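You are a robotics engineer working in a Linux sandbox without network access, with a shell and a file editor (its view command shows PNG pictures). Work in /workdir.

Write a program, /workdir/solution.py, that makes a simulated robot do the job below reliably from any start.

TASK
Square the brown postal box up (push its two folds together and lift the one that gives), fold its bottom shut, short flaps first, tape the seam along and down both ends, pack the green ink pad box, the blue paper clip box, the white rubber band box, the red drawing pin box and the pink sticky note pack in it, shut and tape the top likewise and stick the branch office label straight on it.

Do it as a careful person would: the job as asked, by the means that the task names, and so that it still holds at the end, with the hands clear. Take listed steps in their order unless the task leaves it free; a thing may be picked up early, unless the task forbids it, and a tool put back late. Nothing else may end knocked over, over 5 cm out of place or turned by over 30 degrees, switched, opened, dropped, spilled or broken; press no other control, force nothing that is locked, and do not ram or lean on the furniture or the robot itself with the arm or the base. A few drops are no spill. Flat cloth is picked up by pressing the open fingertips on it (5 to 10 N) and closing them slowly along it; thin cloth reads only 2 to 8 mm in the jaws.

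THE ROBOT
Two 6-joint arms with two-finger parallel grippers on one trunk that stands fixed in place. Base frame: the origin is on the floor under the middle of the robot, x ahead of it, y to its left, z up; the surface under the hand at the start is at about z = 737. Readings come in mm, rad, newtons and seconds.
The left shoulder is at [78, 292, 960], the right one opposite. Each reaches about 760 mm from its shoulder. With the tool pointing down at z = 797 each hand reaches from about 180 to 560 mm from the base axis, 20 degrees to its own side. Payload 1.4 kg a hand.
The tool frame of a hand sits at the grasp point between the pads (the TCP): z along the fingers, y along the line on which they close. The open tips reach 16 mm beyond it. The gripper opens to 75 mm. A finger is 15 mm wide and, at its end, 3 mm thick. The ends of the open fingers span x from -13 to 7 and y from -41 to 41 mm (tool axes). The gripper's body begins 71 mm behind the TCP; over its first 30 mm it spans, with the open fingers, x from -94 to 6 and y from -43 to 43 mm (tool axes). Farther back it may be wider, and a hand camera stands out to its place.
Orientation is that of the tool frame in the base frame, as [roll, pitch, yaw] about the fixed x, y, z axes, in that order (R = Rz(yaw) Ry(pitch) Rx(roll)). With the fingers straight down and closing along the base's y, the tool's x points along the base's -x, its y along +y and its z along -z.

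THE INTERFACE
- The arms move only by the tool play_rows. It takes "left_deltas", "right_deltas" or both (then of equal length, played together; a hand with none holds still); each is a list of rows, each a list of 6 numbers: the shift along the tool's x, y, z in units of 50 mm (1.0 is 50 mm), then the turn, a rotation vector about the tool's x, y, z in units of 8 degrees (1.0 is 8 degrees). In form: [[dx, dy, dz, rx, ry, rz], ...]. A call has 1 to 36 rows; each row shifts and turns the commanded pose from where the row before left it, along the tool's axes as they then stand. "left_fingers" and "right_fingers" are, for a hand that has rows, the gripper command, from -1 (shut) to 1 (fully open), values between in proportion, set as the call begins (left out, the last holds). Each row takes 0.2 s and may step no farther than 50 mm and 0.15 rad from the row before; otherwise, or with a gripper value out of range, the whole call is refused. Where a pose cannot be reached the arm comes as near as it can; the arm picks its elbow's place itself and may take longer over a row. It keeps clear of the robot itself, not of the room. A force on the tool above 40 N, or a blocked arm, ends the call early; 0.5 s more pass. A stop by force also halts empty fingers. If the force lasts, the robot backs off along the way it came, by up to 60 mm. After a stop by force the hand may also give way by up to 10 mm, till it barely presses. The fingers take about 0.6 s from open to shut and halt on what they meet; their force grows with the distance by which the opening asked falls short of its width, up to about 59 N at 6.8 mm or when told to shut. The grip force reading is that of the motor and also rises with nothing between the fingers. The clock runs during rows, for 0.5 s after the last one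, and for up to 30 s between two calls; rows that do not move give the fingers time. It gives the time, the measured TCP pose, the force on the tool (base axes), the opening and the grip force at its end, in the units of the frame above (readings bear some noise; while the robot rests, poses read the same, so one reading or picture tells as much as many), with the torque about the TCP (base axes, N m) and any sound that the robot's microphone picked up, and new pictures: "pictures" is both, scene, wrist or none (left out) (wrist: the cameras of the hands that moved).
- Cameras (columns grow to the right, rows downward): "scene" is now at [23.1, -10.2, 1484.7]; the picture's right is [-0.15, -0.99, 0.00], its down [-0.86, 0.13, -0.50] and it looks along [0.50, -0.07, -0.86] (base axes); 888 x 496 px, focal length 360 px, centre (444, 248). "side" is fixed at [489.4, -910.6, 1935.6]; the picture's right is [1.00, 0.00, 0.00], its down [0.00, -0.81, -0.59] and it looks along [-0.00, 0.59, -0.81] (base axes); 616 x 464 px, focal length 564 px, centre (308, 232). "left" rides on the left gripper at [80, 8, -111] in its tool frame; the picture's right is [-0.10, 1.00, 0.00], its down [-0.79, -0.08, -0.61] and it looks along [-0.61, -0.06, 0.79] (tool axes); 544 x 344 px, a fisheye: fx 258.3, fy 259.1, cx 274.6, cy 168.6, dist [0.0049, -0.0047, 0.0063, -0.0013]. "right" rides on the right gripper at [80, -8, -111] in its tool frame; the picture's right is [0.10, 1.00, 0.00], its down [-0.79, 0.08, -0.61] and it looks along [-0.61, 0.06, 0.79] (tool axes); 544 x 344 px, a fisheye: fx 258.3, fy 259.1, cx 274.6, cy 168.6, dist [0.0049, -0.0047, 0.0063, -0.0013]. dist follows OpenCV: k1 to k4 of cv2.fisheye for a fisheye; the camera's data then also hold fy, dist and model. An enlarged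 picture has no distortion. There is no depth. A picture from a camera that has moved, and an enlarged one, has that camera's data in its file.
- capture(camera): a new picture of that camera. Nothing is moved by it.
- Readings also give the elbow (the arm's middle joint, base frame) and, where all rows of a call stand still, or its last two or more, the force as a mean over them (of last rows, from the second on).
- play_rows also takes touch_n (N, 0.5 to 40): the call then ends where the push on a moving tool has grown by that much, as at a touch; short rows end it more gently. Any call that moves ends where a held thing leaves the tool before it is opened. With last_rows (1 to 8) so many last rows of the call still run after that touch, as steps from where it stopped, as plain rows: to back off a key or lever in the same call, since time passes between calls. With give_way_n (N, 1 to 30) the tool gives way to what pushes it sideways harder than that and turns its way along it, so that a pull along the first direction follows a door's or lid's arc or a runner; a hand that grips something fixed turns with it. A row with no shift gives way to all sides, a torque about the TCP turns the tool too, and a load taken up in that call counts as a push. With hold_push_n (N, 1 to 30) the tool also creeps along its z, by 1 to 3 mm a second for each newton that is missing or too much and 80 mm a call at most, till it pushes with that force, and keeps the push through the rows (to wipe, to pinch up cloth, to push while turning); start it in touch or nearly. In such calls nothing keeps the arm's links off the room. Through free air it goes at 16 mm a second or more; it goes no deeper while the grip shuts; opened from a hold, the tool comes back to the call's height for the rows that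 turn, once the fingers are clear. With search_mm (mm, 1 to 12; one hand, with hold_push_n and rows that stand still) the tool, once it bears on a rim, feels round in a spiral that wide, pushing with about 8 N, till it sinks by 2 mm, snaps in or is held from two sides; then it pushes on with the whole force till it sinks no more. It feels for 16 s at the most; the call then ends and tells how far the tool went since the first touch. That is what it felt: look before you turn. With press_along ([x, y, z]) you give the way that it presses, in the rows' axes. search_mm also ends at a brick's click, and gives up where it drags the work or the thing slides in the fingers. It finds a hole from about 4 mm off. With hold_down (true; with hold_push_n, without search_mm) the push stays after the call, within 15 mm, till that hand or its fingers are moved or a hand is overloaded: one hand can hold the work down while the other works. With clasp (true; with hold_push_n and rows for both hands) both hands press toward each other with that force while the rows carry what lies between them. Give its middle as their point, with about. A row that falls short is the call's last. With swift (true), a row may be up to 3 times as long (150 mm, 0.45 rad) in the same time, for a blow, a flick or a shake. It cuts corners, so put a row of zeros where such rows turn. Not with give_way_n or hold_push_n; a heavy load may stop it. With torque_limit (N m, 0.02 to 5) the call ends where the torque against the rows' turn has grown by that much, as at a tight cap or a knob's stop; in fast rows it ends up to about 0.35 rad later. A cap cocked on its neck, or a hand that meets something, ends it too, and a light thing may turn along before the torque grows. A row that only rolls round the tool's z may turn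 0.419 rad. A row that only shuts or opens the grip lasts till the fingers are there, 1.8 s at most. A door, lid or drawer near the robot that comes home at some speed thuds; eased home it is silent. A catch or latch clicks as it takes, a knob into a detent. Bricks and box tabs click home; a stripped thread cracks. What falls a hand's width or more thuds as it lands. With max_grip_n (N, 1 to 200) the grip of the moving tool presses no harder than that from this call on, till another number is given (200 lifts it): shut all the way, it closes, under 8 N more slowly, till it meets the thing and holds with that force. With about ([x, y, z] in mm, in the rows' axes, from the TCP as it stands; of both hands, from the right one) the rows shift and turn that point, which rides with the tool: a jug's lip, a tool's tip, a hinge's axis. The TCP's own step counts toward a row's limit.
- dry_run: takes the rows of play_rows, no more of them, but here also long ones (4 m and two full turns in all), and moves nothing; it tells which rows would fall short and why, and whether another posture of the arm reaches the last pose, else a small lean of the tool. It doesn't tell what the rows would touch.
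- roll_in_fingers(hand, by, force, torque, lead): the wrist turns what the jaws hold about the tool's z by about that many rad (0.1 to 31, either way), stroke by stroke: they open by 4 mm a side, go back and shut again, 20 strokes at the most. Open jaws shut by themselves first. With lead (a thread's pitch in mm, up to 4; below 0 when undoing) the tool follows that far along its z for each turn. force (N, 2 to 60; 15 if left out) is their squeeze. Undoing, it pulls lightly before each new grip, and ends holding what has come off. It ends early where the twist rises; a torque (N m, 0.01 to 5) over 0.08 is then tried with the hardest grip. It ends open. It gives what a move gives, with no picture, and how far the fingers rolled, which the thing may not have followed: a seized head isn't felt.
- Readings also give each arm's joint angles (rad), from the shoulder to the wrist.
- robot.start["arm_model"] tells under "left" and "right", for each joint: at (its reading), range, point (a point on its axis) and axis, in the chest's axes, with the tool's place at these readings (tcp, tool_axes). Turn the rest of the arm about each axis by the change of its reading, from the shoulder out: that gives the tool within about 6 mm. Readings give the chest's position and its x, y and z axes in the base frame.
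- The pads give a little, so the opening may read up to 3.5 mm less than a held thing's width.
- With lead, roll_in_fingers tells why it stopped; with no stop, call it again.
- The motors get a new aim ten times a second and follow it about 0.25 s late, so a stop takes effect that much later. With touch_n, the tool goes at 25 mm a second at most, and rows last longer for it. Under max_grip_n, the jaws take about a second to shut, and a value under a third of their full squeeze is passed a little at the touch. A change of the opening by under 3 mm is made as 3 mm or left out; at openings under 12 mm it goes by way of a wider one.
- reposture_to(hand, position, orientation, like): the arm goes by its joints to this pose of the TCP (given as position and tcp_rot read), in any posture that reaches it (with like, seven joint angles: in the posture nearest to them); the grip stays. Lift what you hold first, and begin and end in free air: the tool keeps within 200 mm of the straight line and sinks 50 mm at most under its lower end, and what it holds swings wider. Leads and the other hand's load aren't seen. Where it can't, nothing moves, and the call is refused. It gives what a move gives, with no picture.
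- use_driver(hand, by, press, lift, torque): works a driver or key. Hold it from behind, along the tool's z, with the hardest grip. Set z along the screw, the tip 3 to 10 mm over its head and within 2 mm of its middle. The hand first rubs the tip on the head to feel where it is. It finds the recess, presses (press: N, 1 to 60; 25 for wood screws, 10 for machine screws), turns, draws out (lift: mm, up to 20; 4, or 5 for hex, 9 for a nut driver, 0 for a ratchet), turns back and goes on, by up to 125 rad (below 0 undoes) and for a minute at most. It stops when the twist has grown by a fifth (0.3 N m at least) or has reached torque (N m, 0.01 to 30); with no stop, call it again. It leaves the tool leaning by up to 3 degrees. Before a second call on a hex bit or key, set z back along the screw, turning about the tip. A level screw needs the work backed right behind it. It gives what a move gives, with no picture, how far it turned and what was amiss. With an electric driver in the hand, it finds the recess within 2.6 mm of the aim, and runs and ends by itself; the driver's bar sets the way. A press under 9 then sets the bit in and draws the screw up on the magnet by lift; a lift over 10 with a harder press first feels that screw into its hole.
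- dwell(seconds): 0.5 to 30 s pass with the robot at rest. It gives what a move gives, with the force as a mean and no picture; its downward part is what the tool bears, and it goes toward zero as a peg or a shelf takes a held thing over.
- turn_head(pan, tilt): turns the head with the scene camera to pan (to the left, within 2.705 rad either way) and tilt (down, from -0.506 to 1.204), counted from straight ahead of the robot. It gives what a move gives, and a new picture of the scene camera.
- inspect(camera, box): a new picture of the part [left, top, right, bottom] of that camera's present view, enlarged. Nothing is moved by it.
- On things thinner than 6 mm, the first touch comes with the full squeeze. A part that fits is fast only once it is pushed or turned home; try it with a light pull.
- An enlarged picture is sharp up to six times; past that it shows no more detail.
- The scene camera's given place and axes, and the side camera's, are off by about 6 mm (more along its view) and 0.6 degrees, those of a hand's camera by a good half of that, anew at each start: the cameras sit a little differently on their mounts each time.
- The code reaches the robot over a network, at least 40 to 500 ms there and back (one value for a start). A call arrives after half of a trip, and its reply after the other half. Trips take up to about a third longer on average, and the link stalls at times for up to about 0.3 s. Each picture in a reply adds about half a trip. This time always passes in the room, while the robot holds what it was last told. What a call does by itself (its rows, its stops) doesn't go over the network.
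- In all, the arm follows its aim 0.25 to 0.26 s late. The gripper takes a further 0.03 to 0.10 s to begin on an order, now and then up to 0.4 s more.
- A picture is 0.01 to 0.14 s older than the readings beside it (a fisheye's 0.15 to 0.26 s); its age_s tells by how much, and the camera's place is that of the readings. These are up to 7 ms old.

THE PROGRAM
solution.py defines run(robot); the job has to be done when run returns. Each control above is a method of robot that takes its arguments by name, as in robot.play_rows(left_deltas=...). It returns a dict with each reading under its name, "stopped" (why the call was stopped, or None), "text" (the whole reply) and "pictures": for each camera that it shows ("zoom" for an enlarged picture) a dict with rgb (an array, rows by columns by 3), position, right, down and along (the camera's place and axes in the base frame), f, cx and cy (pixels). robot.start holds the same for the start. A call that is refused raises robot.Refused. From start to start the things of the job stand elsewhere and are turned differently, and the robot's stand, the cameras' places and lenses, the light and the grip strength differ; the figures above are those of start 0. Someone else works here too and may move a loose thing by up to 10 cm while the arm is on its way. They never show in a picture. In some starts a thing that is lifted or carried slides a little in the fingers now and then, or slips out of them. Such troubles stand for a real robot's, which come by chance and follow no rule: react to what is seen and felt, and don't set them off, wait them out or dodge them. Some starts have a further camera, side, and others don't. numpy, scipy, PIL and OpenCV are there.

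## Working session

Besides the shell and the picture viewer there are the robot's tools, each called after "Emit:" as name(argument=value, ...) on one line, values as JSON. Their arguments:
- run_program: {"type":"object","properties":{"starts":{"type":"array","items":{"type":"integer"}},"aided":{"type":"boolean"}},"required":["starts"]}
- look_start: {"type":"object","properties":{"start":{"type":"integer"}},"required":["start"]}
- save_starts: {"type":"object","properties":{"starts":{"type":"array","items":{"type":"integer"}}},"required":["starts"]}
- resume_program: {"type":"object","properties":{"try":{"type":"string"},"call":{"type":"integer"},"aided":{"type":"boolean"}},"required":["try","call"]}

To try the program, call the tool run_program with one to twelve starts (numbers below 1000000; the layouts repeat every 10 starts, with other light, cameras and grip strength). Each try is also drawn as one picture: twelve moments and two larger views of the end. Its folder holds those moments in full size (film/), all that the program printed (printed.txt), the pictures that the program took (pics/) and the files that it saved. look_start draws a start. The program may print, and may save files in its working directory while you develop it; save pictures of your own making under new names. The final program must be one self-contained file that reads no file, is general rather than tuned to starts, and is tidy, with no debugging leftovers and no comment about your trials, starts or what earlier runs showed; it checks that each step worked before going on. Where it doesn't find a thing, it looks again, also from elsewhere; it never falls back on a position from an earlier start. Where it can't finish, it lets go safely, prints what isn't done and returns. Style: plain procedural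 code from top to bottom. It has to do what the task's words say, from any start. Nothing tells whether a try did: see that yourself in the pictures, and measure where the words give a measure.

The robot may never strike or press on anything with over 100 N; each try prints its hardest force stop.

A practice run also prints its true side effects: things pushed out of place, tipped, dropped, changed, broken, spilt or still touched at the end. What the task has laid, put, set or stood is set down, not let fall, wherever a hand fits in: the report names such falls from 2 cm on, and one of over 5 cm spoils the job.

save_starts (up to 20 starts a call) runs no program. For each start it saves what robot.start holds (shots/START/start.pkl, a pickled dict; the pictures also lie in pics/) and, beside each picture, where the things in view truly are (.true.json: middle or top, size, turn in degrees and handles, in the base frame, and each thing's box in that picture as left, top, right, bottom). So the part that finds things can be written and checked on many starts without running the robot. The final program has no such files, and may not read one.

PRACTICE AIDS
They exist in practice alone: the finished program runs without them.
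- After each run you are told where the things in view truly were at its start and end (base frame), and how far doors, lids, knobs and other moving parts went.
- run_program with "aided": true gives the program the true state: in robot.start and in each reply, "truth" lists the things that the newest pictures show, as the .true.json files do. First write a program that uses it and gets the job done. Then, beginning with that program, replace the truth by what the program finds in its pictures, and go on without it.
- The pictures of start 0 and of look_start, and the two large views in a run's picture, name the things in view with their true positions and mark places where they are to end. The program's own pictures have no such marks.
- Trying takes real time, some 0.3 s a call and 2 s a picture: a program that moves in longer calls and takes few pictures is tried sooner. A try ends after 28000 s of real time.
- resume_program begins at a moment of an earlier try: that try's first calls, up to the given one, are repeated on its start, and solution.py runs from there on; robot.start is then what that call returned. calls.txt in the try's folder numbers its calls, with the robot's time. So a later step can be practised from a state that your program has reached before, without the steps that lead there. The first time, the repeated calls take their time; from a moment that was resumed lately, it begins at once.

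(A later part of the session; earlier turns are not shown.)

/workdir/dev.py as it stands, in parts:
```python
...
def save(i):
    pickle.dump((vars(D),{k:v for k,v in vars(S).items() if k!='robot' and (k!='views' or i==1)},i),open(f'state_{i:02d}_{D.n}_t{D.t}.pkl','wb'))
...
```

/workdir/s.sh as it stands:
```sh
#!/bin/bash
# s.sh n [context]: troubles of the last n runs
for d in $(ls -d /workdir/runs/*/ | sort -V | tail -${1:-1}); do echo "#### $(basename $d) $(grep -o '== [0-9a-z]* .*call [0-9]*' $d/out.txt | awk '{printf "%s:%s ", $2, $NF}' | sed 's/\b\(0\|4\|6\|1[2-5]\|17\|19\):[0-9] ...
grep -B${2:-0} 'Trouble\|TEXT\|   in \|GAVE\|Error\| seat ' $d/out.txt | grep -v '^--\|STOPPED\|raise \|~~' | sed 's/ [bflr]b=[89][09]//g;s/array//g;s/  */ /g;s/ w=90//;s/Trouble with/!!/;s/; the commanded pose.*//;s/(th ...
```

```bash
cd /workdir && ls runs/122_start153/film; python3 - <<'EOF'
import glob,cv2,numpy as np
from PIL import Image
ims=[]
for d in sorted(glob.glob('runs/122_*'))+sorted(glob.glob('runs/117_*')):
    f=sorted(glob.glob(d+'/film/*'))
    f=[x for x in f if 'end' not in x]
    a=np.array(Image.open(f[11]).convert('RGB'))
    h,w=a.shape[:2]
    s=a[int(h*.2):int(h*.85),int(w*.35):int(w*.8)]
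    ims.append(cv2.resize(s,(400,325),interpolation=cv2.INTER_CUBIC))
print(a.shape)
Image.fromarray(np.vstack([np.hstack(ims[i:i+4]) for i in range(0,16,4)])).save('v/a.png')
EOF
```

```text
00_0s.png
01_43s.png
02_108s.png
03_161s.png
04_227s.png
05_328s.png
06_533s.png
07_747s.png
08_969s.png
09_1137s.png
10_1336s.png
11_1526s.png
(400, 640, 3)
```

View /workdir/v/a.png

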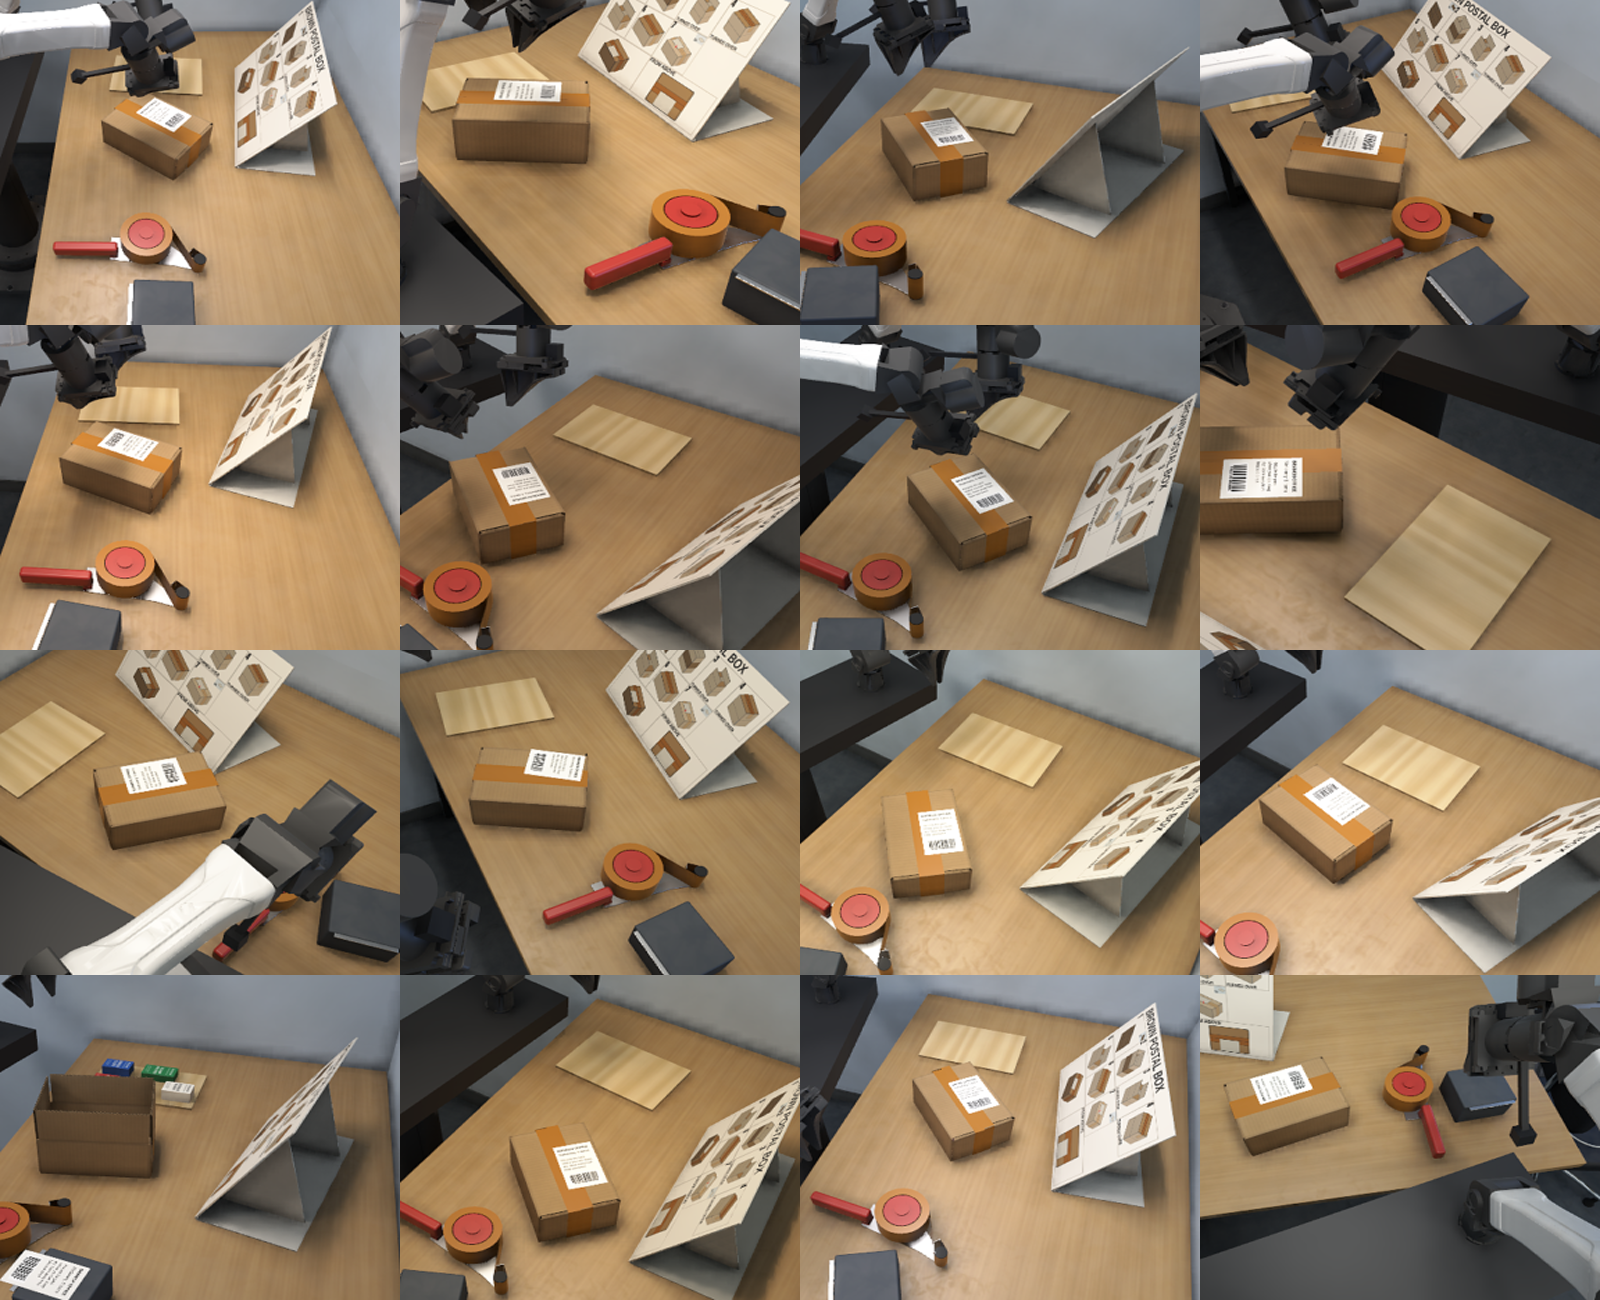

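Emit:
run_program(starts=[152,158,160,161,164,165,167,168], aided=true)

```text
start 152: the program ran to its end; ended at 556 s after 227 calls; force stops 0; side effects: none; picture: runs/123_start152/film.png
truly, at the start (base frame, mm): green ink pad box middle [392.0, 503.0, 752.0], turned -75.0 degrees; brown postal box inside top [412.0, 206.0, 811.0], turned -76.0 degrees; blue paper clip box middle [286.0, 475.0, 754.0], turned -75.0 degrees; white rubber band box middle [481.0, 433.0, 756.0], turned -75.0 degrees; red drawing pin box middle [305.0, 387.0, 755.0], turned -75.0 degrees; pink sticky note pack middle [390.0, 409.0, 757.0], turned -75.0 degrees; branch office label middle [580.0, -300.0, 808.0], turned -52.0 degrees; brown postal box back bottom flap middle [405.0, 50.0, 744.0], turned to 0.0 degrees (shut 90.0, open 0.0); brown postal box right bottom flap middle [417.0, 16.0, 737.0], turned to -0.0 degrees (shut 90.0, open 0.0); brown postal box front bottom flap middle [369.0, 195.0, 735.0], turned to 0.0 degrees (shut 90.0, open 0.0); brown postal box back wall middle [486.0, 70.0, 744.0], turned to 178.0 degrees (shut 90.0, open 0.0); brown postal box left bottom flap middle [364.0, 230.0, 741.0], turned to 0.0 degrees (shut 90.0, open 0.0); brown postal box right wall middle [495.0, 35.0, 737.0], turned to 2.0 degrees (shut 90.0, open 0.0); goods board middle [382.0, 454.0, 737.0], turned -75.0 degrees; brown postal box left wall middle [442.0, 249.0, 741.0], turned to 2.0 degrees (shut 90.0, open 0.0); red tape gun middle [519.0, -138.0, 762.0], turned 13.0 degrees
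truly, at the end (base frame, mm): brown postal box middle [328.0, 118.0, 854.0], turned -65.0 degrees; green ink pad box middle [392.0, 503.0, 752.0], turned -75.0 degrees; brown postal box inside top [398.0, 150.0, 894.0], turned -65.0 degrees; blue paper clip box middle [286.0, 475.0, 754.0], turned -75.0 degrees; white rubber band box middle [481.0, 433.0, 756.0], turned -75.0 degrees; red drawing pin box middle [305.0, 387.0, 755.0], turned -75.0 degrees; pink sticky note pack middle [390.0, 409.0, 757.0], turned -75.0 degrees; branch office label middle [580.0, -300.0, 808.0], turned -52.0 degrees; brown postal box front bottom flap middle [355.0, 130.0, 925.0], turned to 49.9 degrees (shut 90.0, open 0.0); brown postal box left bottom flap middle [367.0, 218.0, 899.0], turned to 86.1 degrees (shut 90.0, open 0.0); brown postal box back bottom flap middle [461.0, 182.0, 938.0], turned to 10.0 degrees (shut 90.0, open 0.0); brown postal box right bottom flap middle [428.0, 84.0, 898.0], turned to 87.8 degrees (shut 90.0, open 0.0); brown postal box right wall middle [444.0, 49.0, 854.0], turned to 91.0 degrees (shut 90.0, open 0.0); brown postal box left wall middle [351.0, 253.0, 854.0], turned to 91.0 degrees (shut 90.0, open 0.0); brown postal box back wall middle [467.0, 184.0, 854.0], turned to 89.0 degrees (shut 90.0, open 0.0); brown postal box right top flap middle [444.0, 49.0, 774.0], turned to -0.0 degrees (shut 90.0, open 0.0)
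truly, parts that move: brown postal box back bottom flap turns from 90 (shut) to 0 (open) degrees: 0 at the start, -14.7 to 28.8 on the way, 10 at the end; brown postal box right bottom flap turns from 90 (shut) to 0 (open) degrees: -0 at the start, -0 to 109.7 on the way, 87.8 at the end; brown postal box front bottom flap turns from 90 (shut) to 0 (open) degrees: 0 at the start, -1.2 to 90.3 on the way, 49.9 at the end; brown postal box back wall turns from 90 (shut) to 0 (open) degrees: 178 at the start, 45 to 178 on the way, 89 at the end; brown postal box left bottom flap turns from 90 (shut) to 0 (open) degrees: 0 at the start, 0 to 117.4 on the way, 86.1 at the end; brown postal box right wall turns from 90 (shut) to 0 (open) degrees: 2 at the start, 2 to 135 on the way, 91 at the end; brown postal box left wall turns from 90 (shut) to 0 (open) degrees: 2 at the start, 2 to 135 on the way, 91 at the end; brown postal box back top flap turns from 90 (shut) to 0 (open) degrees: 0 at the start, -1.1 to 0.1 on the way, -0.3 at the end

start 158: the program ran to its end; ended at 1408 s after 506 calls; force stops 0; side effects: none; picture: runs/123_start158/film.png
truly, at the start (base frame, mm): green ink pad box middle [530.0, 268.0, 755.0], turned -100.0 degrees; brown postal box inside top [448.0, -5.0, 815.0], turned -111.0 degrees; blue paper clip box middle [422.0, 288.0, 757.0], turned -100.0 degrees; white rubber band box middle [580.0, 167.0, 759.0], turned -100.0 degrees; red drawing pin box middle [401.0, 200.0, 758.0], turned -100.0 degrees; pink sticky note pack middle [488.0, 184.0, 760.0], turned -100.0 degrees; branch office label middle [320.0, -496.0, 812.0], turned -99.0 degrees; brown postal box back bottom flap middle [353.0, -130.0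, 747.0], turned to 0.0 degrees (shut 90.0, open 0.0); brown postal box back wall middle [432.0, -159.0, 747.0], turned to 178.0 degrees (shut 90.0, open 0.0); brown postal box front bottom flap middle [407.0, 11.0, 738.0], turned to 0.0 degrees (shut 90.0, open 0.0); brown postal box left bottom flap middle [423.0, 42.0, 745.0], turned to 0.0 degrees (shut 90.0, open 0.0); brown postal box left wall middle [498.0, 14.0, 745.0], turned to 2.0 degrees (shut 90.0, open 0.0); brown postal box back top flap middle [510.0, -189.0, 747.0], turned to 0.0 degrees (shut 90.0, open 0.0); brown postal box front top flap middle [563.0, -49.0, 738.0], turned to 0.0 degrees (shut 90.0, open 0.0); brown postal box left top flap middle [572.0, -15.0, 745.0], turned to 0.0 degrees (shut 90.0, open 0.0); red tape gun middle [381.0, -359.0, 765.0], turned -10.0 degrees
truly, at the end (base frame, mm): brown postal box middle [529.0, -44.0, 784.0], turned -66.0 degrees; green ink pad box middle [501.0, -117.0, 784.0], turned -154.0 degrees; brown postal box inside top [459.0, -75.0, 744.0], turned -66.0 degrees; blue paper clip box middle [426.0, -91.0, 753.0], turned -155.0 degrees; white rubber band box middle [513.0, -119.0, 759.0], turned -159.0 degrees; red drawing pin box middle [485.0, -56.0, 756.0], turned -154.0 degrees; pink sticky note pack middle [457.0, -155.0, 760.0], turned -154.0 degrees; branch office label middle [492.0, -67.0, 831.0], turned 23.0 degrees; brown postal box left top flap middle [429.0, -8.0, 826.0], turned to 89.8 degrees (shut 90.0, open 0.0); brown postal box back top flap middle [424.0, -92.0, 829.0], turned to 90.1 degrees (shut 90.0, open 0.0); brown postal box front top flap middle [494.0, -59.0, 829.0], turned to 90.2 degrees (shut 90.0, open 0.0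); brown postal box right top flap middle [489.0, -143.0, 826.0], turned to 89.8 degrees (shut 90.0, open 0.0); brown postal box left wall middle [413.0, 26.0, 784.0], turned to 89.6 degrees (shut 90.0, open 0.0); brown postal box back wall middle [389.0, -108.0, 784.0], turned to 90.4 degrees (shut 90.0, open 0.0); brown postal box right wall middle [505.0, -178.0, 784.0], turned to 89.6 degrees (shut 90.0, open 0.0); brown postal box left bottom flap middle [429.0, -8.0, 742.0], turned to 89.7 degrees (shut 90.0, open 0.0)
truly, parts that move: brown postal box back bottom flap turns from 90 (shut) to 0 (open) degrees: 0 at the start, -12.1 to 90.3 on the way, 90 at the end; brown postal box back wall turns from 90 (shut) to 0 (open) degrees: 178 at the start, 45 to 178 on the way, 90.4 at the end; brown postal box front bottom flap turns from 90 (shut) to 0 (open) degrees: 0 at the start, -0.9 to 90.3 on the way, 90 at the end; brown postal box left bottom flap turns from 90 (shut) to 0 (open) degrees: 0 at the start, 0 to 110 on the way, 89.7 at the end; brown postal box left wall turns from 90 (shut) to 0 (open) degrees: 2 at the start, 2 to 135 on the way, 89.6 at the end; brown postal box back top flap turns from 90 (shut) to 0 (open) degrees: 0 at the start, -0.8 to 90.3 on the way, 90.1 at the end; brown postal box front top flap turns from 90 (shut) to 0 (open) degrees: 0 at the start, -7.2 to 90.3 on the way, 90.2 at the end; brown postal box left top flap turns from 90 (shut) to 0 (open) degrees: 0 at the start, 0 to 109.9 on the way, 89.8 at the end

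start 160: the program ran to its end; ended at 1314 s after 507 calls; force stops 0; side effects: none; picture: runs/123_start160/film.png
truly, at the start (base frame, mm): brown postal box middle [428.0, 14.0, 749.0], turned -99.0 degrees; green ink pad box middle [494.0, 313.0, 767.0], turned -99.0 degrees; brown postal box inside top [389.0, 20.0, 826.0], turned -99.0 degrees; blue paper clip box middle [385.0, 330.0, 769.0], turned -99.0 degrees; white rubber band box middle [547.0, 213.0, 771.0], turned -99.0 degrees; red drawing pin box middle [367.0, 242.0, 770.0], turned -99.0 degrees; pink sticky note pack middle [454.0, 228.0, 772.0], turned -99.0 degrees; branch office label middle [359.0, -502.0, 823.0], turned -75.0 degrees; brown postal box left bottom flap middle [355.0, 61.0, 756.0], turned to 0.0 degrees (shut 90.0, open 0.0); goods board middle [465.0, 272.0, 752.0], turned -99.0 degrees; brown postal box left wall middle [434.0, 49.0, 756.0], turned to 2.0 degrees (shut 90.0, open 0.0); brown postal box back bottom flap middle [322.0, -121.0, 758.0], turned to 0.0 degrees (shut 90.0, open 0.0); brown postal box front bottom flap middle [345.0, 27.0, 749.0], turned to 0.0 degrees (shut 90.0, open 0.0); brown postal box right bottom flap middle [321.0, -157.0, 752.0], turned to -0.0 degrees (shut 90.0, open 0.0); brown postal box back wall middle [405.0, -134.0, 758.0], turned to 178.0 degrees (shut 90.0, open 0.0); brown postal box left top flap middle [513.0, 36.0, 756.0], turned to 0.0 degrees (shut 90.0, open 0.0)
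truly, at the end (base frame, mm): brown postal box middle [490.0, 11.0, 795.0], turned -41.0 degrees; green ink pad box middle [508.0, -72.0, 796.0], turned -132.0 degrees; brown postal box inside top [440.0, -47.0, 755.0], turned -41.0 degrees; blue paper clip box middle [427.0, -76.0, 766.0], turned -130.0 degrees; white rubber band box middle [510.0, -67.0, 770.0], turned -134.0 degrees; red drawing pin box middle [454.0, -20.0, 767.0], turned -130.0 degrees; branch office label middle [465.0, -22.0, 843.0], turned 50.0 degrees; brown postal box back top flap middle [419.0, -80.0, 841.0], turned to 90.2 degrees (shut 90.0, open 0.0); brown postal box left top flap middle [387.0, 1.0, 837.0], turned to 89.9 degrees (shut 90.0, open 0.0); brown postal box front top flap middle [465.0, -18.0, 841.0], turned to 90.2 degrees (shut 90.0, open 0.0); brown postal box right top flap middle [497.0, -98.0, 837.0], turned to 89.9 degrees (shut 90.0, open 0.0); brown postal box back wall middle [394.0, -108.0, 795.0], turned to 92.2 degrees (shut 90.0, open 0.0); brown postal box left wall middle [358.0, 25.0, 795.0], turned to 87.8 degrees (shut 90.0, open 0.0); brown postal box right wall middle [526.0, -122.0, 795.0], turned to 87.8 degrees (shut 90.0, open 0.0); brown postal box back bottom flap middle [419.0, -80.0, 749.0], turned to 90.0 degrees (shut 90.0, open 0.0); brown postal box left bottom flap middle [387.0, 1.0, 753.0], turned to 89.7 degrees (shut 90.0, open 0.0)
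truly, parts that move: brown postal box left bottom flap turns from 90 (shut) to 0 (open) degrees: 0 at the start, 0 to 109.5 on the way, 89.7 at the end; brown postal box left wall turns from 90 (shut) to 0 (open) degrees: 2 at the start, 2 to 135 on the way, 87.8 at the end; brown postal box back bottom flap turns from 90 (shut) to 0 (open) degrees: 0 at the start, -12.8 to 90.3 on the way, 90 at the end; brown postal box front bottom flap turns from 90 (shut) to 0 (open) degrees: 0 at the start, -0.9 to 90.3 on the way, 90 at the end; brown postal box right bottom flap turns from 90 (shut) to 0 (open) degrees: -0 at the start, -0 to 115 on the way, 89.7 at the end; brown postal box back wall turns from 90 (shut) to 0 (open) degrees: 178 at the start, 45 to 178 on the way, 92.2 at the end; brown postal box left top flap turns from 90 (shut) to 0 (open) degrees: 0 at the start, 0 to 110 on the way, 89.9 at the end; brown postal box back top flap turns from 90 (shut) to 0 (open) degrees: 0 at the start, -1.1 to 90.3 on the way, 90.2 at the end

start 161: the program ran to its end; ended at 1385 s after 541 calls; force stops 0; side effects: none; picture: runs/123_start161/film.png
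truly, at the start (base frame, mm): green ink pad box middle [455.0, 477.0, 764.0], turned -86.0 degrees; brown postal box inside top [500.0, 170.0, 823.0], turned -65.0 degrees; blue paper clip box middle [345.0, 469.0, 766.0], turned -86.0 degrees; white rubber band box middle [529.0, 392.0, 768.0], turned -86.0 degrees; red drawing pin box middle [348.0, 379.0, 767.0], turned -86.0 degrees; pink sticky note pack middle [435.0, 385.0, 769.0], turned -86.0 degrees; branch office label middle [605.0, -331.0, 820.0], turned -74.0 degrees; brown postal box back bottom flap middle [523.0, 15.0, 756.0], turned to 0.0 degrees (shut 90.0, open 0.0); goods board middle [436.0, 430.0, 749.0], turned -86.0 degrees; brown postal box front bottom flap middle [460.0, 151.0, 747.0], turned to 0.0 degrees (shut 90.0, open 0.0); brown postal box left bottom flap middle [448.0, 185.0, 753.0], turned to 0.0 degrees (shut 90.0, open 0.0); brown postal box right bottom flap middle [541.0, -15.0, 749.0], turned to -0.0 degrees (shut 90.0, open 0.0); brown postal box back wall middle [599.0, 50.0, 756.0], turned to 178.0 degrees (shut 90.0, open 0.0); brown postal box left wall middle [521.0, 218.0, 753.0], turned to 2.0 degrees (shut 90.0, open 0.0); red tape gun middle [577.0, -171.0, 774.0], turned 13.0 degrees; brown postal box left top flap middle [594.0, 252.0, 753.0], turned to 0.0 degrees (shut 90.0, open 0.0)
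truly, at the end (base frame, mm): brown postal box middle [562.0, 101.0, 792.0], turned -28.0 degrees; green ink pad box middle [585.0, 29.0, 793.0], turned -119.0 degrees; brown postal box inside top [525.0, 34.0, 753.0], turned -28.0 degrees; white rubber band box middle [593.0, 33.0, 767.0], turned -119.0 degrees; pink sticky note pack middle [568.0, -31.0, 768.0], turned -118.0 degrees; branch office label middle [547.0, 60.0, 840.0], turned 61.0 degrees; brown postal box back top flap middle [506.0, 0.0, 838.0], turned to 90.1 degrees (shut 90.0, open 0.0); brown postal box left top flap middle [460.0, 68.0, 834.0], turned to 89.8 degrees (shut 90.0, open 0.0); brown postal box front top flap middle [544.0, 67.0, 838.0], turned to 90.0 degrees (shut 90.0, open 0.0); brown postal box back wall middle [488.0, -34.0, 792.0], turned to 89.7 degrees (shut 90.0, open 0.0); brown postal box right top flap middle [590.0, -1.0, 834.0], turned to 89.8 degrees (shut 90.0, open 0.0); brown postal box left wall middle [426.0, 87.0, 792.0], turned to 90.3 degrees (shut 90.0, open 0.0); brown postal box back bottom flap middle [506.0, 0.0, 747.0], turned to 90.0 degrees (shut 90.0, open 0.0); brown postal box left bottom flap middle [460.0, 68.0, 750.0], turned to 89.7 degrees (shut 90.0, open 0.0); brown postal box right wall middle [623.0, -20.0, 792.0], turned to 90.3 degrees (shut 90.0, open 0.0); brown postal box front bottom flap middle [544.0, 67.0, 747.0], turned to 90.0 degrees (shut 90.0, open 0.0)
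truly, parts that move: brown postal box back bottom flap turns from 90 (shut) to 0 (open) degrees: 0 at the start, -14.5 to 90.3 on the way, 90 at the end; brown postal box front bottom flap turns from 90 (shut) to 0 (open) degrees: 0 at the start, -0.9 to 90.3 on the way, 90 at the end; brown postal box left bottom flap turns from 90 (shut) to 0 (open) degrees: 0 at the start, 0 to 109.7 on the way, 89.7 at the end; brown postal box right bottom flap turns from 90 (shut) to 0 (open) degrees: -0 at the start, -0 to 125.3 on the way, 89.7 at the end; brown postal box back wall turns from 90 (shut) to 0 (open) degrees: 178 at the start, 45 to 178 on the way, 89.7 at the end; brown postal box left wall turns from 90 (shut) to 0 (open) degrees: 2 at the start, 2 to 135 on the way, 90.3 at the end; brown postal box left top flap turns from 90 (shut) to 0 (open) degrees: 0 at the start, 0 to 114.4 on the way, 89.8 at the end; brown postal box front top flap turns from 90 (shut) to 0 (open) degrees: 0 at the start, -9.6 to 90 on the way, 90 at the end

start 164: the program ran to its end; ended at 1516 s after 596 calls; force stops 1, the hardest at 40 N; side effects: none; picture: runs/123_start164/film.png
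truly, at the start (base frame, mm): green ink pad box middle [467.0, 529.0, 762.0], turned -76.0 degrees; brown postal box inside top [504.0, 236.0, 821.0], turned -80.0 degrees; blue paper clip box middle [360.0, 503.0, 764.0], turned -76.0 degrees; white rubber band box middle [555.0, 457.0, 766.0], turned -76.0 degrees; red drawing pin box middle [378.0, 414.0, 765.0], turned -76.0 degrees; pink sticky note pack middle [463.0, 435.0, 767.0], turned -76.0 degrees; branch office label middle [691.0, -253.0, 818.0], turned -83.0 degrees; brown postal box back bottom flap middle [485.0, 80.0, 754.0], turned to 0.0 degrees (shut 90.0, open 0.0); brown postal box right bottom flap middle [495.0, 46.0, 747.0], turned to -0.0 degrees (shut 90.0, open 0.0); goods board middle [457.0, 480.0, 747.0], turned -76.0 degrees; brown postal box left bottom flap middle [459.0, 264.0, 751.0], turned to 0.0 degrees (shut 90.0, open 0.0); brown postal box front bottom flap middle [460.0, 228.0, 745.0], turned to 0.0 degrees (shut 90.0, open 0.0); brown postal box back wall middle [568.0, 94.0, 754.0], turned to 178.0 degrees (shut 90.0, open 0.0); brown postal box right wall middle [574.0, 59.0, 747.0], turned to 2.0 degrees (shut 90.0, open 0.0); brown postal box left wall middle [537.0, 277.0, 751.0], turned to 2.0 degrees (shut 90.0, open 0.0); red tape gun middle [603.0, -110.0, 772.0], turned 15.0 degrees
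truly, at the end (base frame, mm): brown postal box middle [544.0, 169.0, 790.0], turned -23.0 degrees; green ink pad box middle [574.0, 100.0, 791.0], turned -113.0 degrees; brown postal box inside top [515.0, 98.0, 751.0], turned -23.0 degrees; blue paper clip box middle [505.0, 71.0, 761.0], turned -112.0 degrees; white rubber band box middle [580.0, 108.0, 765.0], turned -108.0 degrees; red drawing pin box middle [511.0, 135.0, 763.0], turned -113.0 degrees; pink sticky note pack middle [562.0, 40.0, 766.0], turned -112.0 degrees; branch office label middle [531.0, 127.0, 838.0], turned -114.0 degrees; brown postal box left top flap middle [446.0, 127.0, 832.0], turned to 89.8 degrees (shut 90.0, open 0.0); brown postal box back top flap middle [499.0, 63.0, 836.0], turned to 90.1 degrees (shut 90.0, open 0.0); brown postal box front top flap middle [529.0, 134.0, 836.0], turned to 89.9 degrees (shut 90.0, open 0.0); brown postal box back wall middle [484.0, 27.0, 790.0], turned to 90.0 degrees (shut 90.0, open 0.0); brown postal box left wall middle [411.0, 141.0, 790.0], turned to 90.0 degrees (shut 90.0, open 0.0); brown postal box right top flap middle [582.0, 70.0, 832.0], turned to 89.8 degrees (shut 90.0, open 0.0); brown postal box left bottom flap middle [446.0, 127.0, 748.0], turned to 89.7 degrees (shut 90.0, open 0.0); brown postal box back bottom flap middle [499.0, 63.0, 745.0], turned to 90.0 degrees (shut 90.0, open 0.0)
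truly, parts that move: brown postal box back bottom flap turns from 90 (shut) to 0 (open) degrees: 0 at the start, -12.6 to 90.3 on the way, 90 at the end; brown postal box right bottom flap turns from 90 (shut) to 0 (open) degrees: -0 at the start, -0 to 110.1 on the way, 89.7 at the end; brown postal box left bottom flap turns from 90 (shut) to 0 (open) degrees: 0 at the start, 0 to 110.5 on the way, 89.7 at the end; brown postal box front bottom flap turns from 90 (shut) to 0 (open) degrees: 0 at the start, -0.5 to 90.3 on the way, 90 at the end; brown postal box back wall turns from 90 (shut) to 0 (open) degrees: 178 at the start, 45 to 178 on the way, 90 at the end; brown postal box right wall turns from 90 (shut) to 0 (open) degrees: 2 at the start, 2 to 135 on the way, 90 at the end; brown postal box left wall turns from 90 (shut) to 0 (open) degrees: 2 at the start, 2 to 135 on the way, 90 at the end; brown postal box back top flap turns from 90 (shut) to 0 (open) degrees: 0 at the start, -0.5 to 90.3 on the way, 90.1 at the end

start 165: the program ran to its end; ended at 610 s after 192 calls; force stops 1, the hardest at 40 N; side effects: post board was pushed out of place; picture: runs/123_start165/film.png
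truly, at the start (base frame, mm): brown postal box middle [392.0, 127.0, 738.0], turned -83.0 degrees; green ink pad box middle [379.0, 445.0, 755.0], turned -88.0 degrees; brown postal box inside top [353.0, 123.0, 815.0], turned -83.0 degrees; blue paper clip box middle [269.0, 441.0, 757.0], turned -88.0 degrees; white rubber band box middle [450.0, 357.0, 759.0], turned -88.0 degrees; red drawing pin box middle [268.0, 351.0, 758.0], turned -88.0 degrees; pink sticky note pack middle [356.0, 354.0, 760.0], turned -88.0 degrees; branch office label middle [471.0, -401.0, 811.0], turned -57.0 degrees; brown postal box back bottom flap middle [326.0, -31.0, 747.0], turned to 0.0 degrees (shut 90.0, open 0.0); goods board middle [358.0, 399.0, 740.0], turned -88.0 degrees; brown postal box front bottom flap middle [309.0, 118.0, 738.0], turned to 0.0 degrees (shut 90.0, open 0.0); brown postal box back wall middle [409.0, -22.0, 747.0], turned to 178.0 degrees (shut 90.0, open 0.0); brown postal box left bottom flap middle [309.0, 153.0, 744.0], turned to 0.0 degrees (shut 90.0, open 0.0); brown postal box right wall middle [413.0, -57.0, 741.0], turned to 2.0 degrees (shut 90.0, open 0.0); brown postal box left wall middle [388.0, 162.0, 744.0], turned to 2.0 degrees (shut 90.0, open 0.0); brown postal box back top flap middle [493.0, -12.0, 747.0], turned to 0.0 degrees (shut 90.0, open 0.0)
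truly, at the end (base frame, mm): brown postal box middle [274.0, 224.0, 858.0], turned -70.0 degrees; green ink pad box middle [333.0, 501.0, 755.0], turned -72.0 degrees; brown postal box inside top [346.0, 250.0, 897.0], turned -70.0 degrees; blue paper clip box middle [229.0, 467.0, 757.0], turned -72.0 degrees; white rubber band box middle [426.0, 436.0, 759.0], turned -72.0 degrees; red drawing pin box middle [253.0, 380.0, 758.0], turned -71.0 degrees; pink sticky note pack middle [337.0, 407.0, 760.0], turned -72.0 degrees; branch office label middle [471.0, -401.0, 811.0], turned -57.0 degrees; brown postal box front bottom flap middle [302.0, 234.0, 928.0], turned to 50.4 degrees (shut 90.0, open 0.0); brown postal box right bottom flap middle [374.0, 179.0, 902.0], turned to 85.5 degrees (shut 90.0, open 0.0); brown postal box right wall middle [386.0, 143.0, 858.0], turned to 88.1 degrees (shut 90.0, open 0.0); brown postal box left bottom flap middle [321.0, 317.0, 900.0], turned to 88.5 degrees (shut 90.0, open 0.0); brown postal box back bottom flap middle [413.0, 270.0, 941.0], turned to 11.6 degrees (shut 90.0, open 0.0); brown postal box left wall middle [309.0, 353.0, 858.0], turned to 88.1 degrees (shut 90.0, open 0.0); brown postal box right top flap middle [386.0, 143.0, 778.0], turned to 0.0 degrees (shut 90.0, open 0.0); brown postal box back wall middle [420.0, 273.0, 858.0], turned to 91.9 degrees (shut 90.0, open 0.0)
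truly, parts that move: brown postal box back bottom flap turns from 90 (shut) to 0 (open) degrees: 0 at the start, -13.8 to 29.3 on the way, 11.6 at the end; brown postal box front bottom flap turns from 90 (shut) to 0 (open) degrees: 0 at the start, -1.4 to 90.3 on the way, 50.4 at the end; brown postal box back wall turns from 90 (shut) to 0 (open) degrees: 178 at the start, 45 to 178 on the way, 91.9 at the end; brown postal box left bottom flap turns from 90 (shut) to 0 (open) degrees: 0 at the start, 0 to 121.3 on the way, 88.5 at the end; brown postal box right wall turns from 90 (shut) to 0 (open) degrees: 2 at the start, 2 to 135 on the way, 88.1 at the end; brown postal box left wall turns from 90 (shut) to 0 (open) degrees: 2 at the start, 2 to 135 on the way, 88.1 at the end; brown postal box back top flap turns from 90 (shut) to 0 (open) degrees: 0 at the start, -2 to 0.1 on the way, 0.1 at the end; brown postal box left top flap turns from 90 (shut) to 0 (open) degrees: 0 at the start, 0 to 0 on the way, -0 at the end

start 167: the program ran to its end; ended at 1616 s after 520 calls; force stops 0; side effects: none; picture: runs/123_start167/film.png
truly, at the start (base frame, mm): green ink pad box middle [502.0, 312.0, 749.0], turned -99.0 degrees; brown postal box inside top [422.0, 24.0, 809.0], turned -105.0 degrees; blue paper clip box middle [393.0, 330.0, 751.0], turned -99.0 degrees; white rubber band box middle [555.0, 213.0, 753.0], turned -99.0 degrees; red drawing pin box middle [375.0, 241.0, 752.0], turned -99.0 degrees; pink sticky note pack middle [462.0, 228.0, 754.0], turned -99.0 degrees; branch office label middle [343.0, -509.0, 805.0], turned -75.0 degrees; brown postal box back bottom flap middle [339.0, -108.0, 741.0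], turned to 0.0 degrees (shut 90.0, open 0.0); brown postal box right bottom flap middle [334.0, -143.0, 734.0], turned to -0.0 degrees (shut 90.0, open 0.0); brown postal box back wall middle [420.0, -131.0, 741.0], turned to 178.0 degrees (shut 90.0, open 0.0); goods board middle [473.0, 271.0, 734.0], turned -99.0 degrees; brown postal box right wall middle [411.0, -165.0, 734.0], turned to 2.0 degrees (shut 90.0, open 0.0); brown postal box front bottom flap middle [379.0, 36.0, 732.0], turned to 0.0 degrees (shut 90.0, open 0.0); brown postal box left bottom flap middle [392.0, 69.0, 738.0], turned to 0.0 degrees (shut 90.0, open 0.0); brown postal box back top flap middle [501.0, -153.0, 741.0], turned to 0.0 degrees (shut 90.0, open 0.0); brown postal box left wall middle [469.0, 48.0, 738.0], turned to 2.0 degrees (shut 90.0, open 0.0)
truly, at the end (base frame, mm): brown postal box middle [521.0, -54.0, 777.0], turned -84.0 degrees; green ink pad box middle [475.0, -115.0, 778.0], turned -175.0 degrees; brown postal box inside top [444.0, -61.0, 738.0], turned -84.0 degrees; blue paper clip box middle [418.0, -68.0, 748.0], turned -175.0 degrees; red drawing pin box middle [476.0, -49.0, 749.0], turned -174.0 degrees; branch office label middle [477.0, -63.0, 825.0], turned 4.0 degrees; brown postal box right top flap middle [451.0, -135.0, 819.0], turned to 89.7 degrees (shut 90.0, open 0.0); brown postal box back top flap middle [406.0, -66.0, 823.0], turned to 90.0 degrees (shut 90.0, open 0.0); brown postal box front top flap middle [483.0, -58.0, 823.0], turned to 90.0 degrees (shut 90.0, open 0.0); brown postal box left top flap middle [437.0, 12.0, 819.0], turned to 89.7 degrees (shut 90.0, open 0.0); brown postal box right wall middle [455.0, -173.0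, 778.0], turned to 89.7 degrees (shut 90.0, open 0.0); brown postal box back wall middle [368.0, -69.0, 778.0], turned to 90.3 degrees (shut 90.0, open 0.0); brown postal box left wall middle [434.0, 50.0, 778.0], turned to 89.7 degrees (shut 90.0, open 0.0); brown postal box right bottom flap middle [451.0, -135.0, 736.0], turned to 89.7 degrees (shut 90.0, open 0.0); brown postal box back bottom flap middle [406.0, -66.0, 732.0], turned to 90.0 degrees (shut 90.0, open 0.0); brown postal box front bottom flap middle [483.0, -58.0, 732.0], turned to 90.0 degrees (shut 90.0, open 0.0)
truly, parts that move: brown postal box back bottom flap turns from 90 (shut) to 0 (open) degrees: 0 at the start, -12.5 to 90.3 on the way, 90 at the end; brown postal box right bottom flap turns from 90 (shut) to 0 (open) degrees: -0 at the start, -0 to 109.5 on the way, 89.7 at the end; brown postal box back wall turns from 90 (shut) to 0 (open) degrees: 178 at the start, 45 to 178 on the way, 90.3 at the end; brown postal box right wall turns from 90 (shut) to 0 (open) degrees: 2 at the start, 2 to 135 on the way, 89.7 at the end; brown postal box front bottom flap turns from 90 (shut) to 0 (open) degrees: 0 at the start, -0.5 to 90.3 on the way, 90 at the end; brown postal box left bottom flap turns from 90 (shut) to 0 (open) degrees: 0 at the start, 0 to 121.4 on the way, 89.7 at the end; brown postal box back top flap turns from 90 (shut) to 0 (open) degrees: 0 at the start, -1.4 to 90.3 on the way, 90 at the end; brown postal box left wall turns from 90 (shut) to 0 (open) degrees: 2 at the start, 2 to 135 on the way, 89.7 at the end

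start 168: the program ran to its end; ended at 1411 s after 558 calls; force stops 1, the hardest at 40 N; side effects: none; picture: runs/123_start168/film.png
truly, at the start (base frame, mm): green ink pad box middle [530.0, 268.0, 756.0], turned -100.0 degrees; brown postal box inside top [448.0, -5.0, 816.0], turned -111.0 degrees; blue paper clip box middle [422.0, 288.0, 758.0], turned -100.0 degrees; white rubber band box middle [580.0, 167.0, 760.0], turned -100.0 degrees; red drawing pin box middle [401.0, 200.0, 759.0], turned -100.0 degrees; pink sticky note pack middle [488.0, 184.0, 761.0], turned -100.0 degrees; branch office label middle [320.0, -496.0, 812.0], turned -99.0 degrees; brown postal box back bottom flap middle [353.0, -130.0, 748.0], turned to 0.0 degrees (shut 90.0, open 0.0); brown postal box right bottom flap middle [345.0, -164.0, 742.0], turned to -0.0 degrees (shut 90.0, open 0.0); goods board middle [500.0, 228.0, 741.0], turned -100.0 degrees; brown postal box back wall middle [432.0, -159.0, 748.0], turned to 178.0 degrees (shut 90.0, open 0.0); brown postal box right wall middle [419.0, -192.0, 742.0], turned to 2.0 degrees (shut 90.0, open 0.0); brown postal box front bottom flap middle [407.0, 11.0, 739.0], turned to 0.0 degrees (shut 90.0, open 0.0); brown postal box left bottom flap middle [423.0, 42.0, 745.0], turned to 0.0 degrees (shut 90.0, open 0.0); brown postal box back top flap middle [510.0, -189.0, 748.0], turned to 0.0 degrees (shut 90.0, open 0.0); brown postal box right top flap middle [494.0, -221.0, 742.0], turned to -0.0 degrees (shut 90.0, open 0.0)
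truly, at the end (base frame, mm): brown postal box middle [527.0, -30.0, 785.0], turned -64.0 degrees; green ink pad box middle [504.0, -105.0, 785.0], turned -153.0 degrees; brown postal box inside top [458.0, -64.0, 745.0], turned -64.0 degrees; blue paper clip box middle [437.0, -88.0, 756.0], turned -154.0 degrees; white rubber band box middle [516.0, -109.0, 759.0], turned -157.0 degrees; branch office label middle [493.0, -61.0, 833.0], turned 26.0 degrees; brown postal box back top flap middle [425.0, -86.0, 830.0], turned to 90.0 degrees (shut 90.0, open 0.0); brown postal box left top flap middle [428.0, 0.0, 827.0], turned to 89.7 degrees (shut 90.0, open 0.0); brown postal box front top flap middle [492.0, -47.0, 831.0], turned to 89.2 degrees (shut 90.0, open 0.0); brown postal box right top flap middle [490.0, -133.0, 827.0], turned to 89.7 degrees (shut 90.0, open 0.0); brown postal box left wall middle [410.0, 34.0, 785.0], turned to 87.9 degrees (shut 90.0, open 0.0); brown postal box back wall middle [391.0, -102.0, 785.0], turned to 92.1 degrees (shut 90.0, open 0.0); brown postal box right wall middle [508.0, -167.0, 785.0], turned to 87.9 degrees (shut 90.0, open 0.0); brown postal box left bottom flap middle [428.0, 0.0, 743.0], turned to 89.7 degrees (shut 90.0, open 0.0); brown postal box back bottom flap middle [425.0, -86.0, 739.0], turned to 90.0 degrees (shut 90.0, open 0.0); brown postal box front bottom flap middle [492.0, -47.0, 739.0], turned to 90.0 degrees (shut 90.0, open 0.0)
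truly, parts that move: brown postal box back bottom flap turns from 90 (shut) to 0 (open) degrees: 0 at the start, -13.6 to 90.3 on the way, 90 at the end; brown postal box right bottom flap turns from 90 (shut) to 0 (open) degrees: -0 at the start, -0 to 112.2 on the way, 89.7 at the end; brown postal box back wall turns from 90 (shut) to 0 (open) degrees: 178 at the start, 45 to 178 on the way, 92.1 at the end; brown postal box right wall turns from 90 (shut) to 0 (open) degrees: 2 at the start, 2 to 135 on the way, 87.9 at the end; brown postal box front bottom flap turns from 90 (shut) to 0 (open) degrees: 0 at the start, -2.3 to 90.3 on the way, 90 at the end; brown postal box left bottom flap turns from 90 (shut) to 0 (open) degrees: 0 at the start, 0 to 109.5 on the way, 89.7 at the end; brown postal box back top flap turns from 90 (shut) to 0 (open) degrees: 0 at the start, -1.9 to 90.3 on the way, 90 at the end; brown postal box right top flap turns from 90 (shut) to 0 (open) degrees: -0 at the start, -1.3 to 110.7 on the way, 89.7 at the end
```

```bash
cd /workdir && sed -i 's/\\|Error\\| seat /\\|Error/' s.sh && ./s.sh 8 1
```

```text
#### 123_start152 1:14 2:43 3:53 5:81  lifts 1
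 box [388 155 25 91 50 10 91 85] moved [-70 7 7] q 0.36 112 true [ 7. -9.4 -0.4] yaw-0.3 w=91 bb=10 fb=49 lb=86 rb=87
!! folding the far bottom flap: the box did not come along.
112 in fold_far_flap bring_box carry
 box [388 156 25 91 50 11 87 85] moved [-70 7 7] q 0.37 126 true [ 7. -9.7 -0.4] yaw-0.3 w=91 bb=10 fb=49 lb=86 rb=87
!! folding the far bottom flap: the box did not come along.
126 in fold_far_flap bring_box carry
 box [388 155 25 91 50 11 85 85] moved [-70 7 7] q 0.36 140 true [ 6.9 -9.4 -0.4] yaw-0.3 w=91 bb=10 fb=49 lb=86 rb=87
!! folding the far bottom flap: the box did not come along.
140 in fold_far_flap bring_box carry
 box [388 156 25 91 50 11 86 85] moved [-70 7 7] q 0.36 154 true [ 6.8 -9.7 -0.4] yaw-0.3 w=91 bb=10 fb=49 lb=86 rb=87
!! folding the far bottom flap: the box did not come along.
154 in fold_far_flap bring_box carry
 box [388 156 25 91 49 11 87 84] moved [-69 7 7] q 0.35 168 true [ 6.6 -9.4 -0.4] yaw-0.3 w=91 bb=10 fb=49 lb=86 rb=87
!! folding the far bottom flap: the box did not come along.
168 in fold_far_flap bring_box carry
 box [388 156 25 91 50 11 86 85] moved [-70 7 7] q 0.36 182 true [ 6.8 -9.5 -0.4] yaw-0.3 w=91 bb=10 fb=49 lb=86 rb=87
!! folding the far bottom flap: the box did not come along.
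182 in fold_far_flap bring_box carry
 box [388 156 25 91 50 11 86 85] moved [-70 7 7] q 0.37 196 true [ 7. -9.8 -0.4] yaw-0.4 w=91 bb=10 fb=49 lb=86 rb=87
!! folding the far bottom flap: the box did not come along.
196 in fold_far_flap bring_box carry
 box [388 156 25 91 49 11 86 85] moved [-70 7 7] q 0.37 210 true [ 6.9 -9.8 -0.4] yaw-0.3 w=91 bb=10 fb=49 lb=86 rb=87
!! folding the far bottom flap: the box did not come along.
210 in fold_far_flap bring_box carry
 box [388 156 25 91 49 10 86 84] moved [-70 7 7] q 0.37 224 true [ 6.9 -9.7 -0.4] yaw-0.3 w=91 bb=10 fb=49 lb=86 rb=87
!! folding the far bottom flap: the box did not come along.
224 in fold_far_flap bring_box carry
225 trouble [ 6.9 -9.7 -0.4] yaw-0.3 w=91 bb=10 fb=49 lb=86 rb=87 | 
GAVE UP
#### 123_start158 1:14 2:41 3:51 5:79 7:111 8:122 9:173 10:204 11:214 16:305 18:343 20:375 21:405 22:440 23:456 24:492 end:504  lifts 1
#### 123_start160 1:14 2:43 3:53 5:81 7:113 8:134 9:189 10:230 11:240 16:336 18:364 20:397 21:418 22:455 23:471 24:494 end:505  lifts 1
#### 123_start161 1:14 2:68 3:78 5:106 7:144 8:154 9:209 10:251 11:261 16:352 18:390 20:422 21:452 22:488 23:503 24:528 end:539  lifts 2
#### 123_start164 1:14 2:84 3:94 5:132 7:165 8:195 9:249 10:291 11:301 16:402 18:440 20:473 21:503 22:539 23:555 24:583 end:594  lifts 3
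!! squaring the box up: stopped in row 11 (right hand): the force on the tool passed its limit at 40 N 
80 in square_up fold_past_square move play
 find pink [466.5 466. 751.8 13.2] m 0.76 q 0.33
!! packing thing 1 of 5: the pink sticky note pack has been moved.
308 in pack_next put_in reach_for
 stays [ 1.1 -5.4 -2.5 0.2] q 0.52
574 TEXT ['left hand out of reach, approached as far as the arm can: row 4 (row 4: the arm would meet the other arm; short by 17.0 mm and 0.07 rad)']
#### 123_start165 1:14 2:45 3:55 5:83  lifts 1
!! squaring the box up: stopped in row 12 (right hand): the force on the tool passed its limit at 40 N 
41 in square_up fold_past_square move play
100 near [7.5 6.2 5.1] yaw+3.8 w=88 bb=26 lb=114 | l[-5 3 -6]F[ 0 2 -7] r[-3 -4 -1]F[ 0 1 -12] 
101 TEXT ['left hand out of reach, approached as far as the arm can: row 2 (row 2: the arm would meet the other arm; short by 4.0 mm and 0.017 rad)']
!! folding the near bottom flap: an arm did not follow its aim.
101 in fold_near_flap shut_near_flap draw_back move play
102 trouble [7.4 7. 3. ] yaw+4.9 w=88 bb=25 lb=112 | r[-4 -5 -2]F[ 1 1 -12] 
103 TEXT ['left hand out of reach, approached as far as the arm can: row 1 (row 1: the arm would meet the other arm; short by 12.0 mm and 0.035 rad)']
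104 TEXT ['left hand out of reach, approached as far as the arm can: row 1 (row 1: the arm would meet the other arm; short by 13.0 mm and 0.035 rad)']
 box [380 53 14 88 50 69 132 87] moved [ 1 -2 0] q 0.26 109 true [8. 4.1 3. ] yaw-0.1 w=88 bb=11 fb=50 lb=88 rb=85
!! folding the far bottom flap: the far flap is not between the fingers.
111 in fold_far_flap
 box [374 79 15 88 50 86 142 88] moved [ 1 -1 0] q 0.26 118 true [8.1 3.4 3. ] yaw+0.1 w=88 bb=11 fb=50 lb=88 rb=85
!! folding the far bottom flap: the far flap is not between the fingers.
120 in fold_far_flap
 box [367 102 15 88 50 98 148 88] moved [ 0 -1 0] q 0.29 127 true [8.4 3.3 3. ] yaw-0.0 w=88 bb=11 fb=50 lb=88 rb=85
!! folding the far bottom flap: the far flap is not between the fingers.
129 in fold_far_flap
 box [362 125 16 88 50 97 141 88] moved [ 1 -1 0] q 0.33 136 true [8.6 3.2 3. ] yaw+0.0 w=88 bb=11 fb=50 lb=88 rb=85
!! folding the far bottom flap: the far flap is not between the fingers.
138 in fold_far_flap
 box [357 149 17 88 50 107 138 88] moved [ 1 -1 0] q 0.28 145 true [8.4 3.1 3.1] yaw+0.2 w=88 bb=11 fb=50 lb=88 rb=85
!! folding the far bottom flap: the far flap is not between the fingers.
147 in fold_far_flap
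 box [349 172 19 88 50 107 135 87] moved [ 1 -2 0] q 0.28 154 true [8.4 3. 3.1] yaw-0.3 w=88 bb=11 fb=50 lb=88 rb=85
!! folding the far bottom flap: the far flap is not between the fingers.
156 in fold_far_flap
 box [346 190 19 87 50 113 130 87] moved [ 0 -1 0] q 0.28 163 true [8.9 2.6 3. ] yaw+0.0 w=88 bb=11 fb=50 lb=88 rb=85
!! folding the far bottom flap: the far flap is not between the fingers.
165 in fold_far_flap
 box [342 212 18 88 50 128 135 89] moved [ 0 -1 0] q 0.29 173 true [9. 2. 3.] yaw+0.1 w=88 bb=11 fb=50 lb=88 rb=85
!! folding the far bottom flap: the far flap is not between the fingers.
175 in fold_far_flap
 box [338 231 18 88 50 140 135 88] moved [ 0 -1 0] q 0.29 184 true [9.5 2.1 3.1] yaw+0.1 w=88 bb=11 fb=50 lb=88 rb=85
!! folding the far bottom flap: the far flap is not between the fingers.
186 in fold_far_flap
187 trouble [13.8 18.9 3.1] yaw+1.7 w=88 bb=11 fb=50 lb=88 rb=85 | 
GAVE UP
#### 123_start167 1:14 2:43 3:53 5:81 7:113 8:133 9:187 10:219 11:229 16:317 18:355 20:387 21:407 22:445 23:461 24:506 end:518  lifts 1
#### 123_start168 1:14 2:88 3:98 5:126 7:158 8:168 9:220 10:252 11:272 16:367 18:405 20:438 21:458 22:493 23:509 24:544 end:556  lifts 3
!! squaring the box up: stopped in row 12 (right hand): the force on the tool passed its limit at 40 N 
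84 in square_up fold_past_square move play
```

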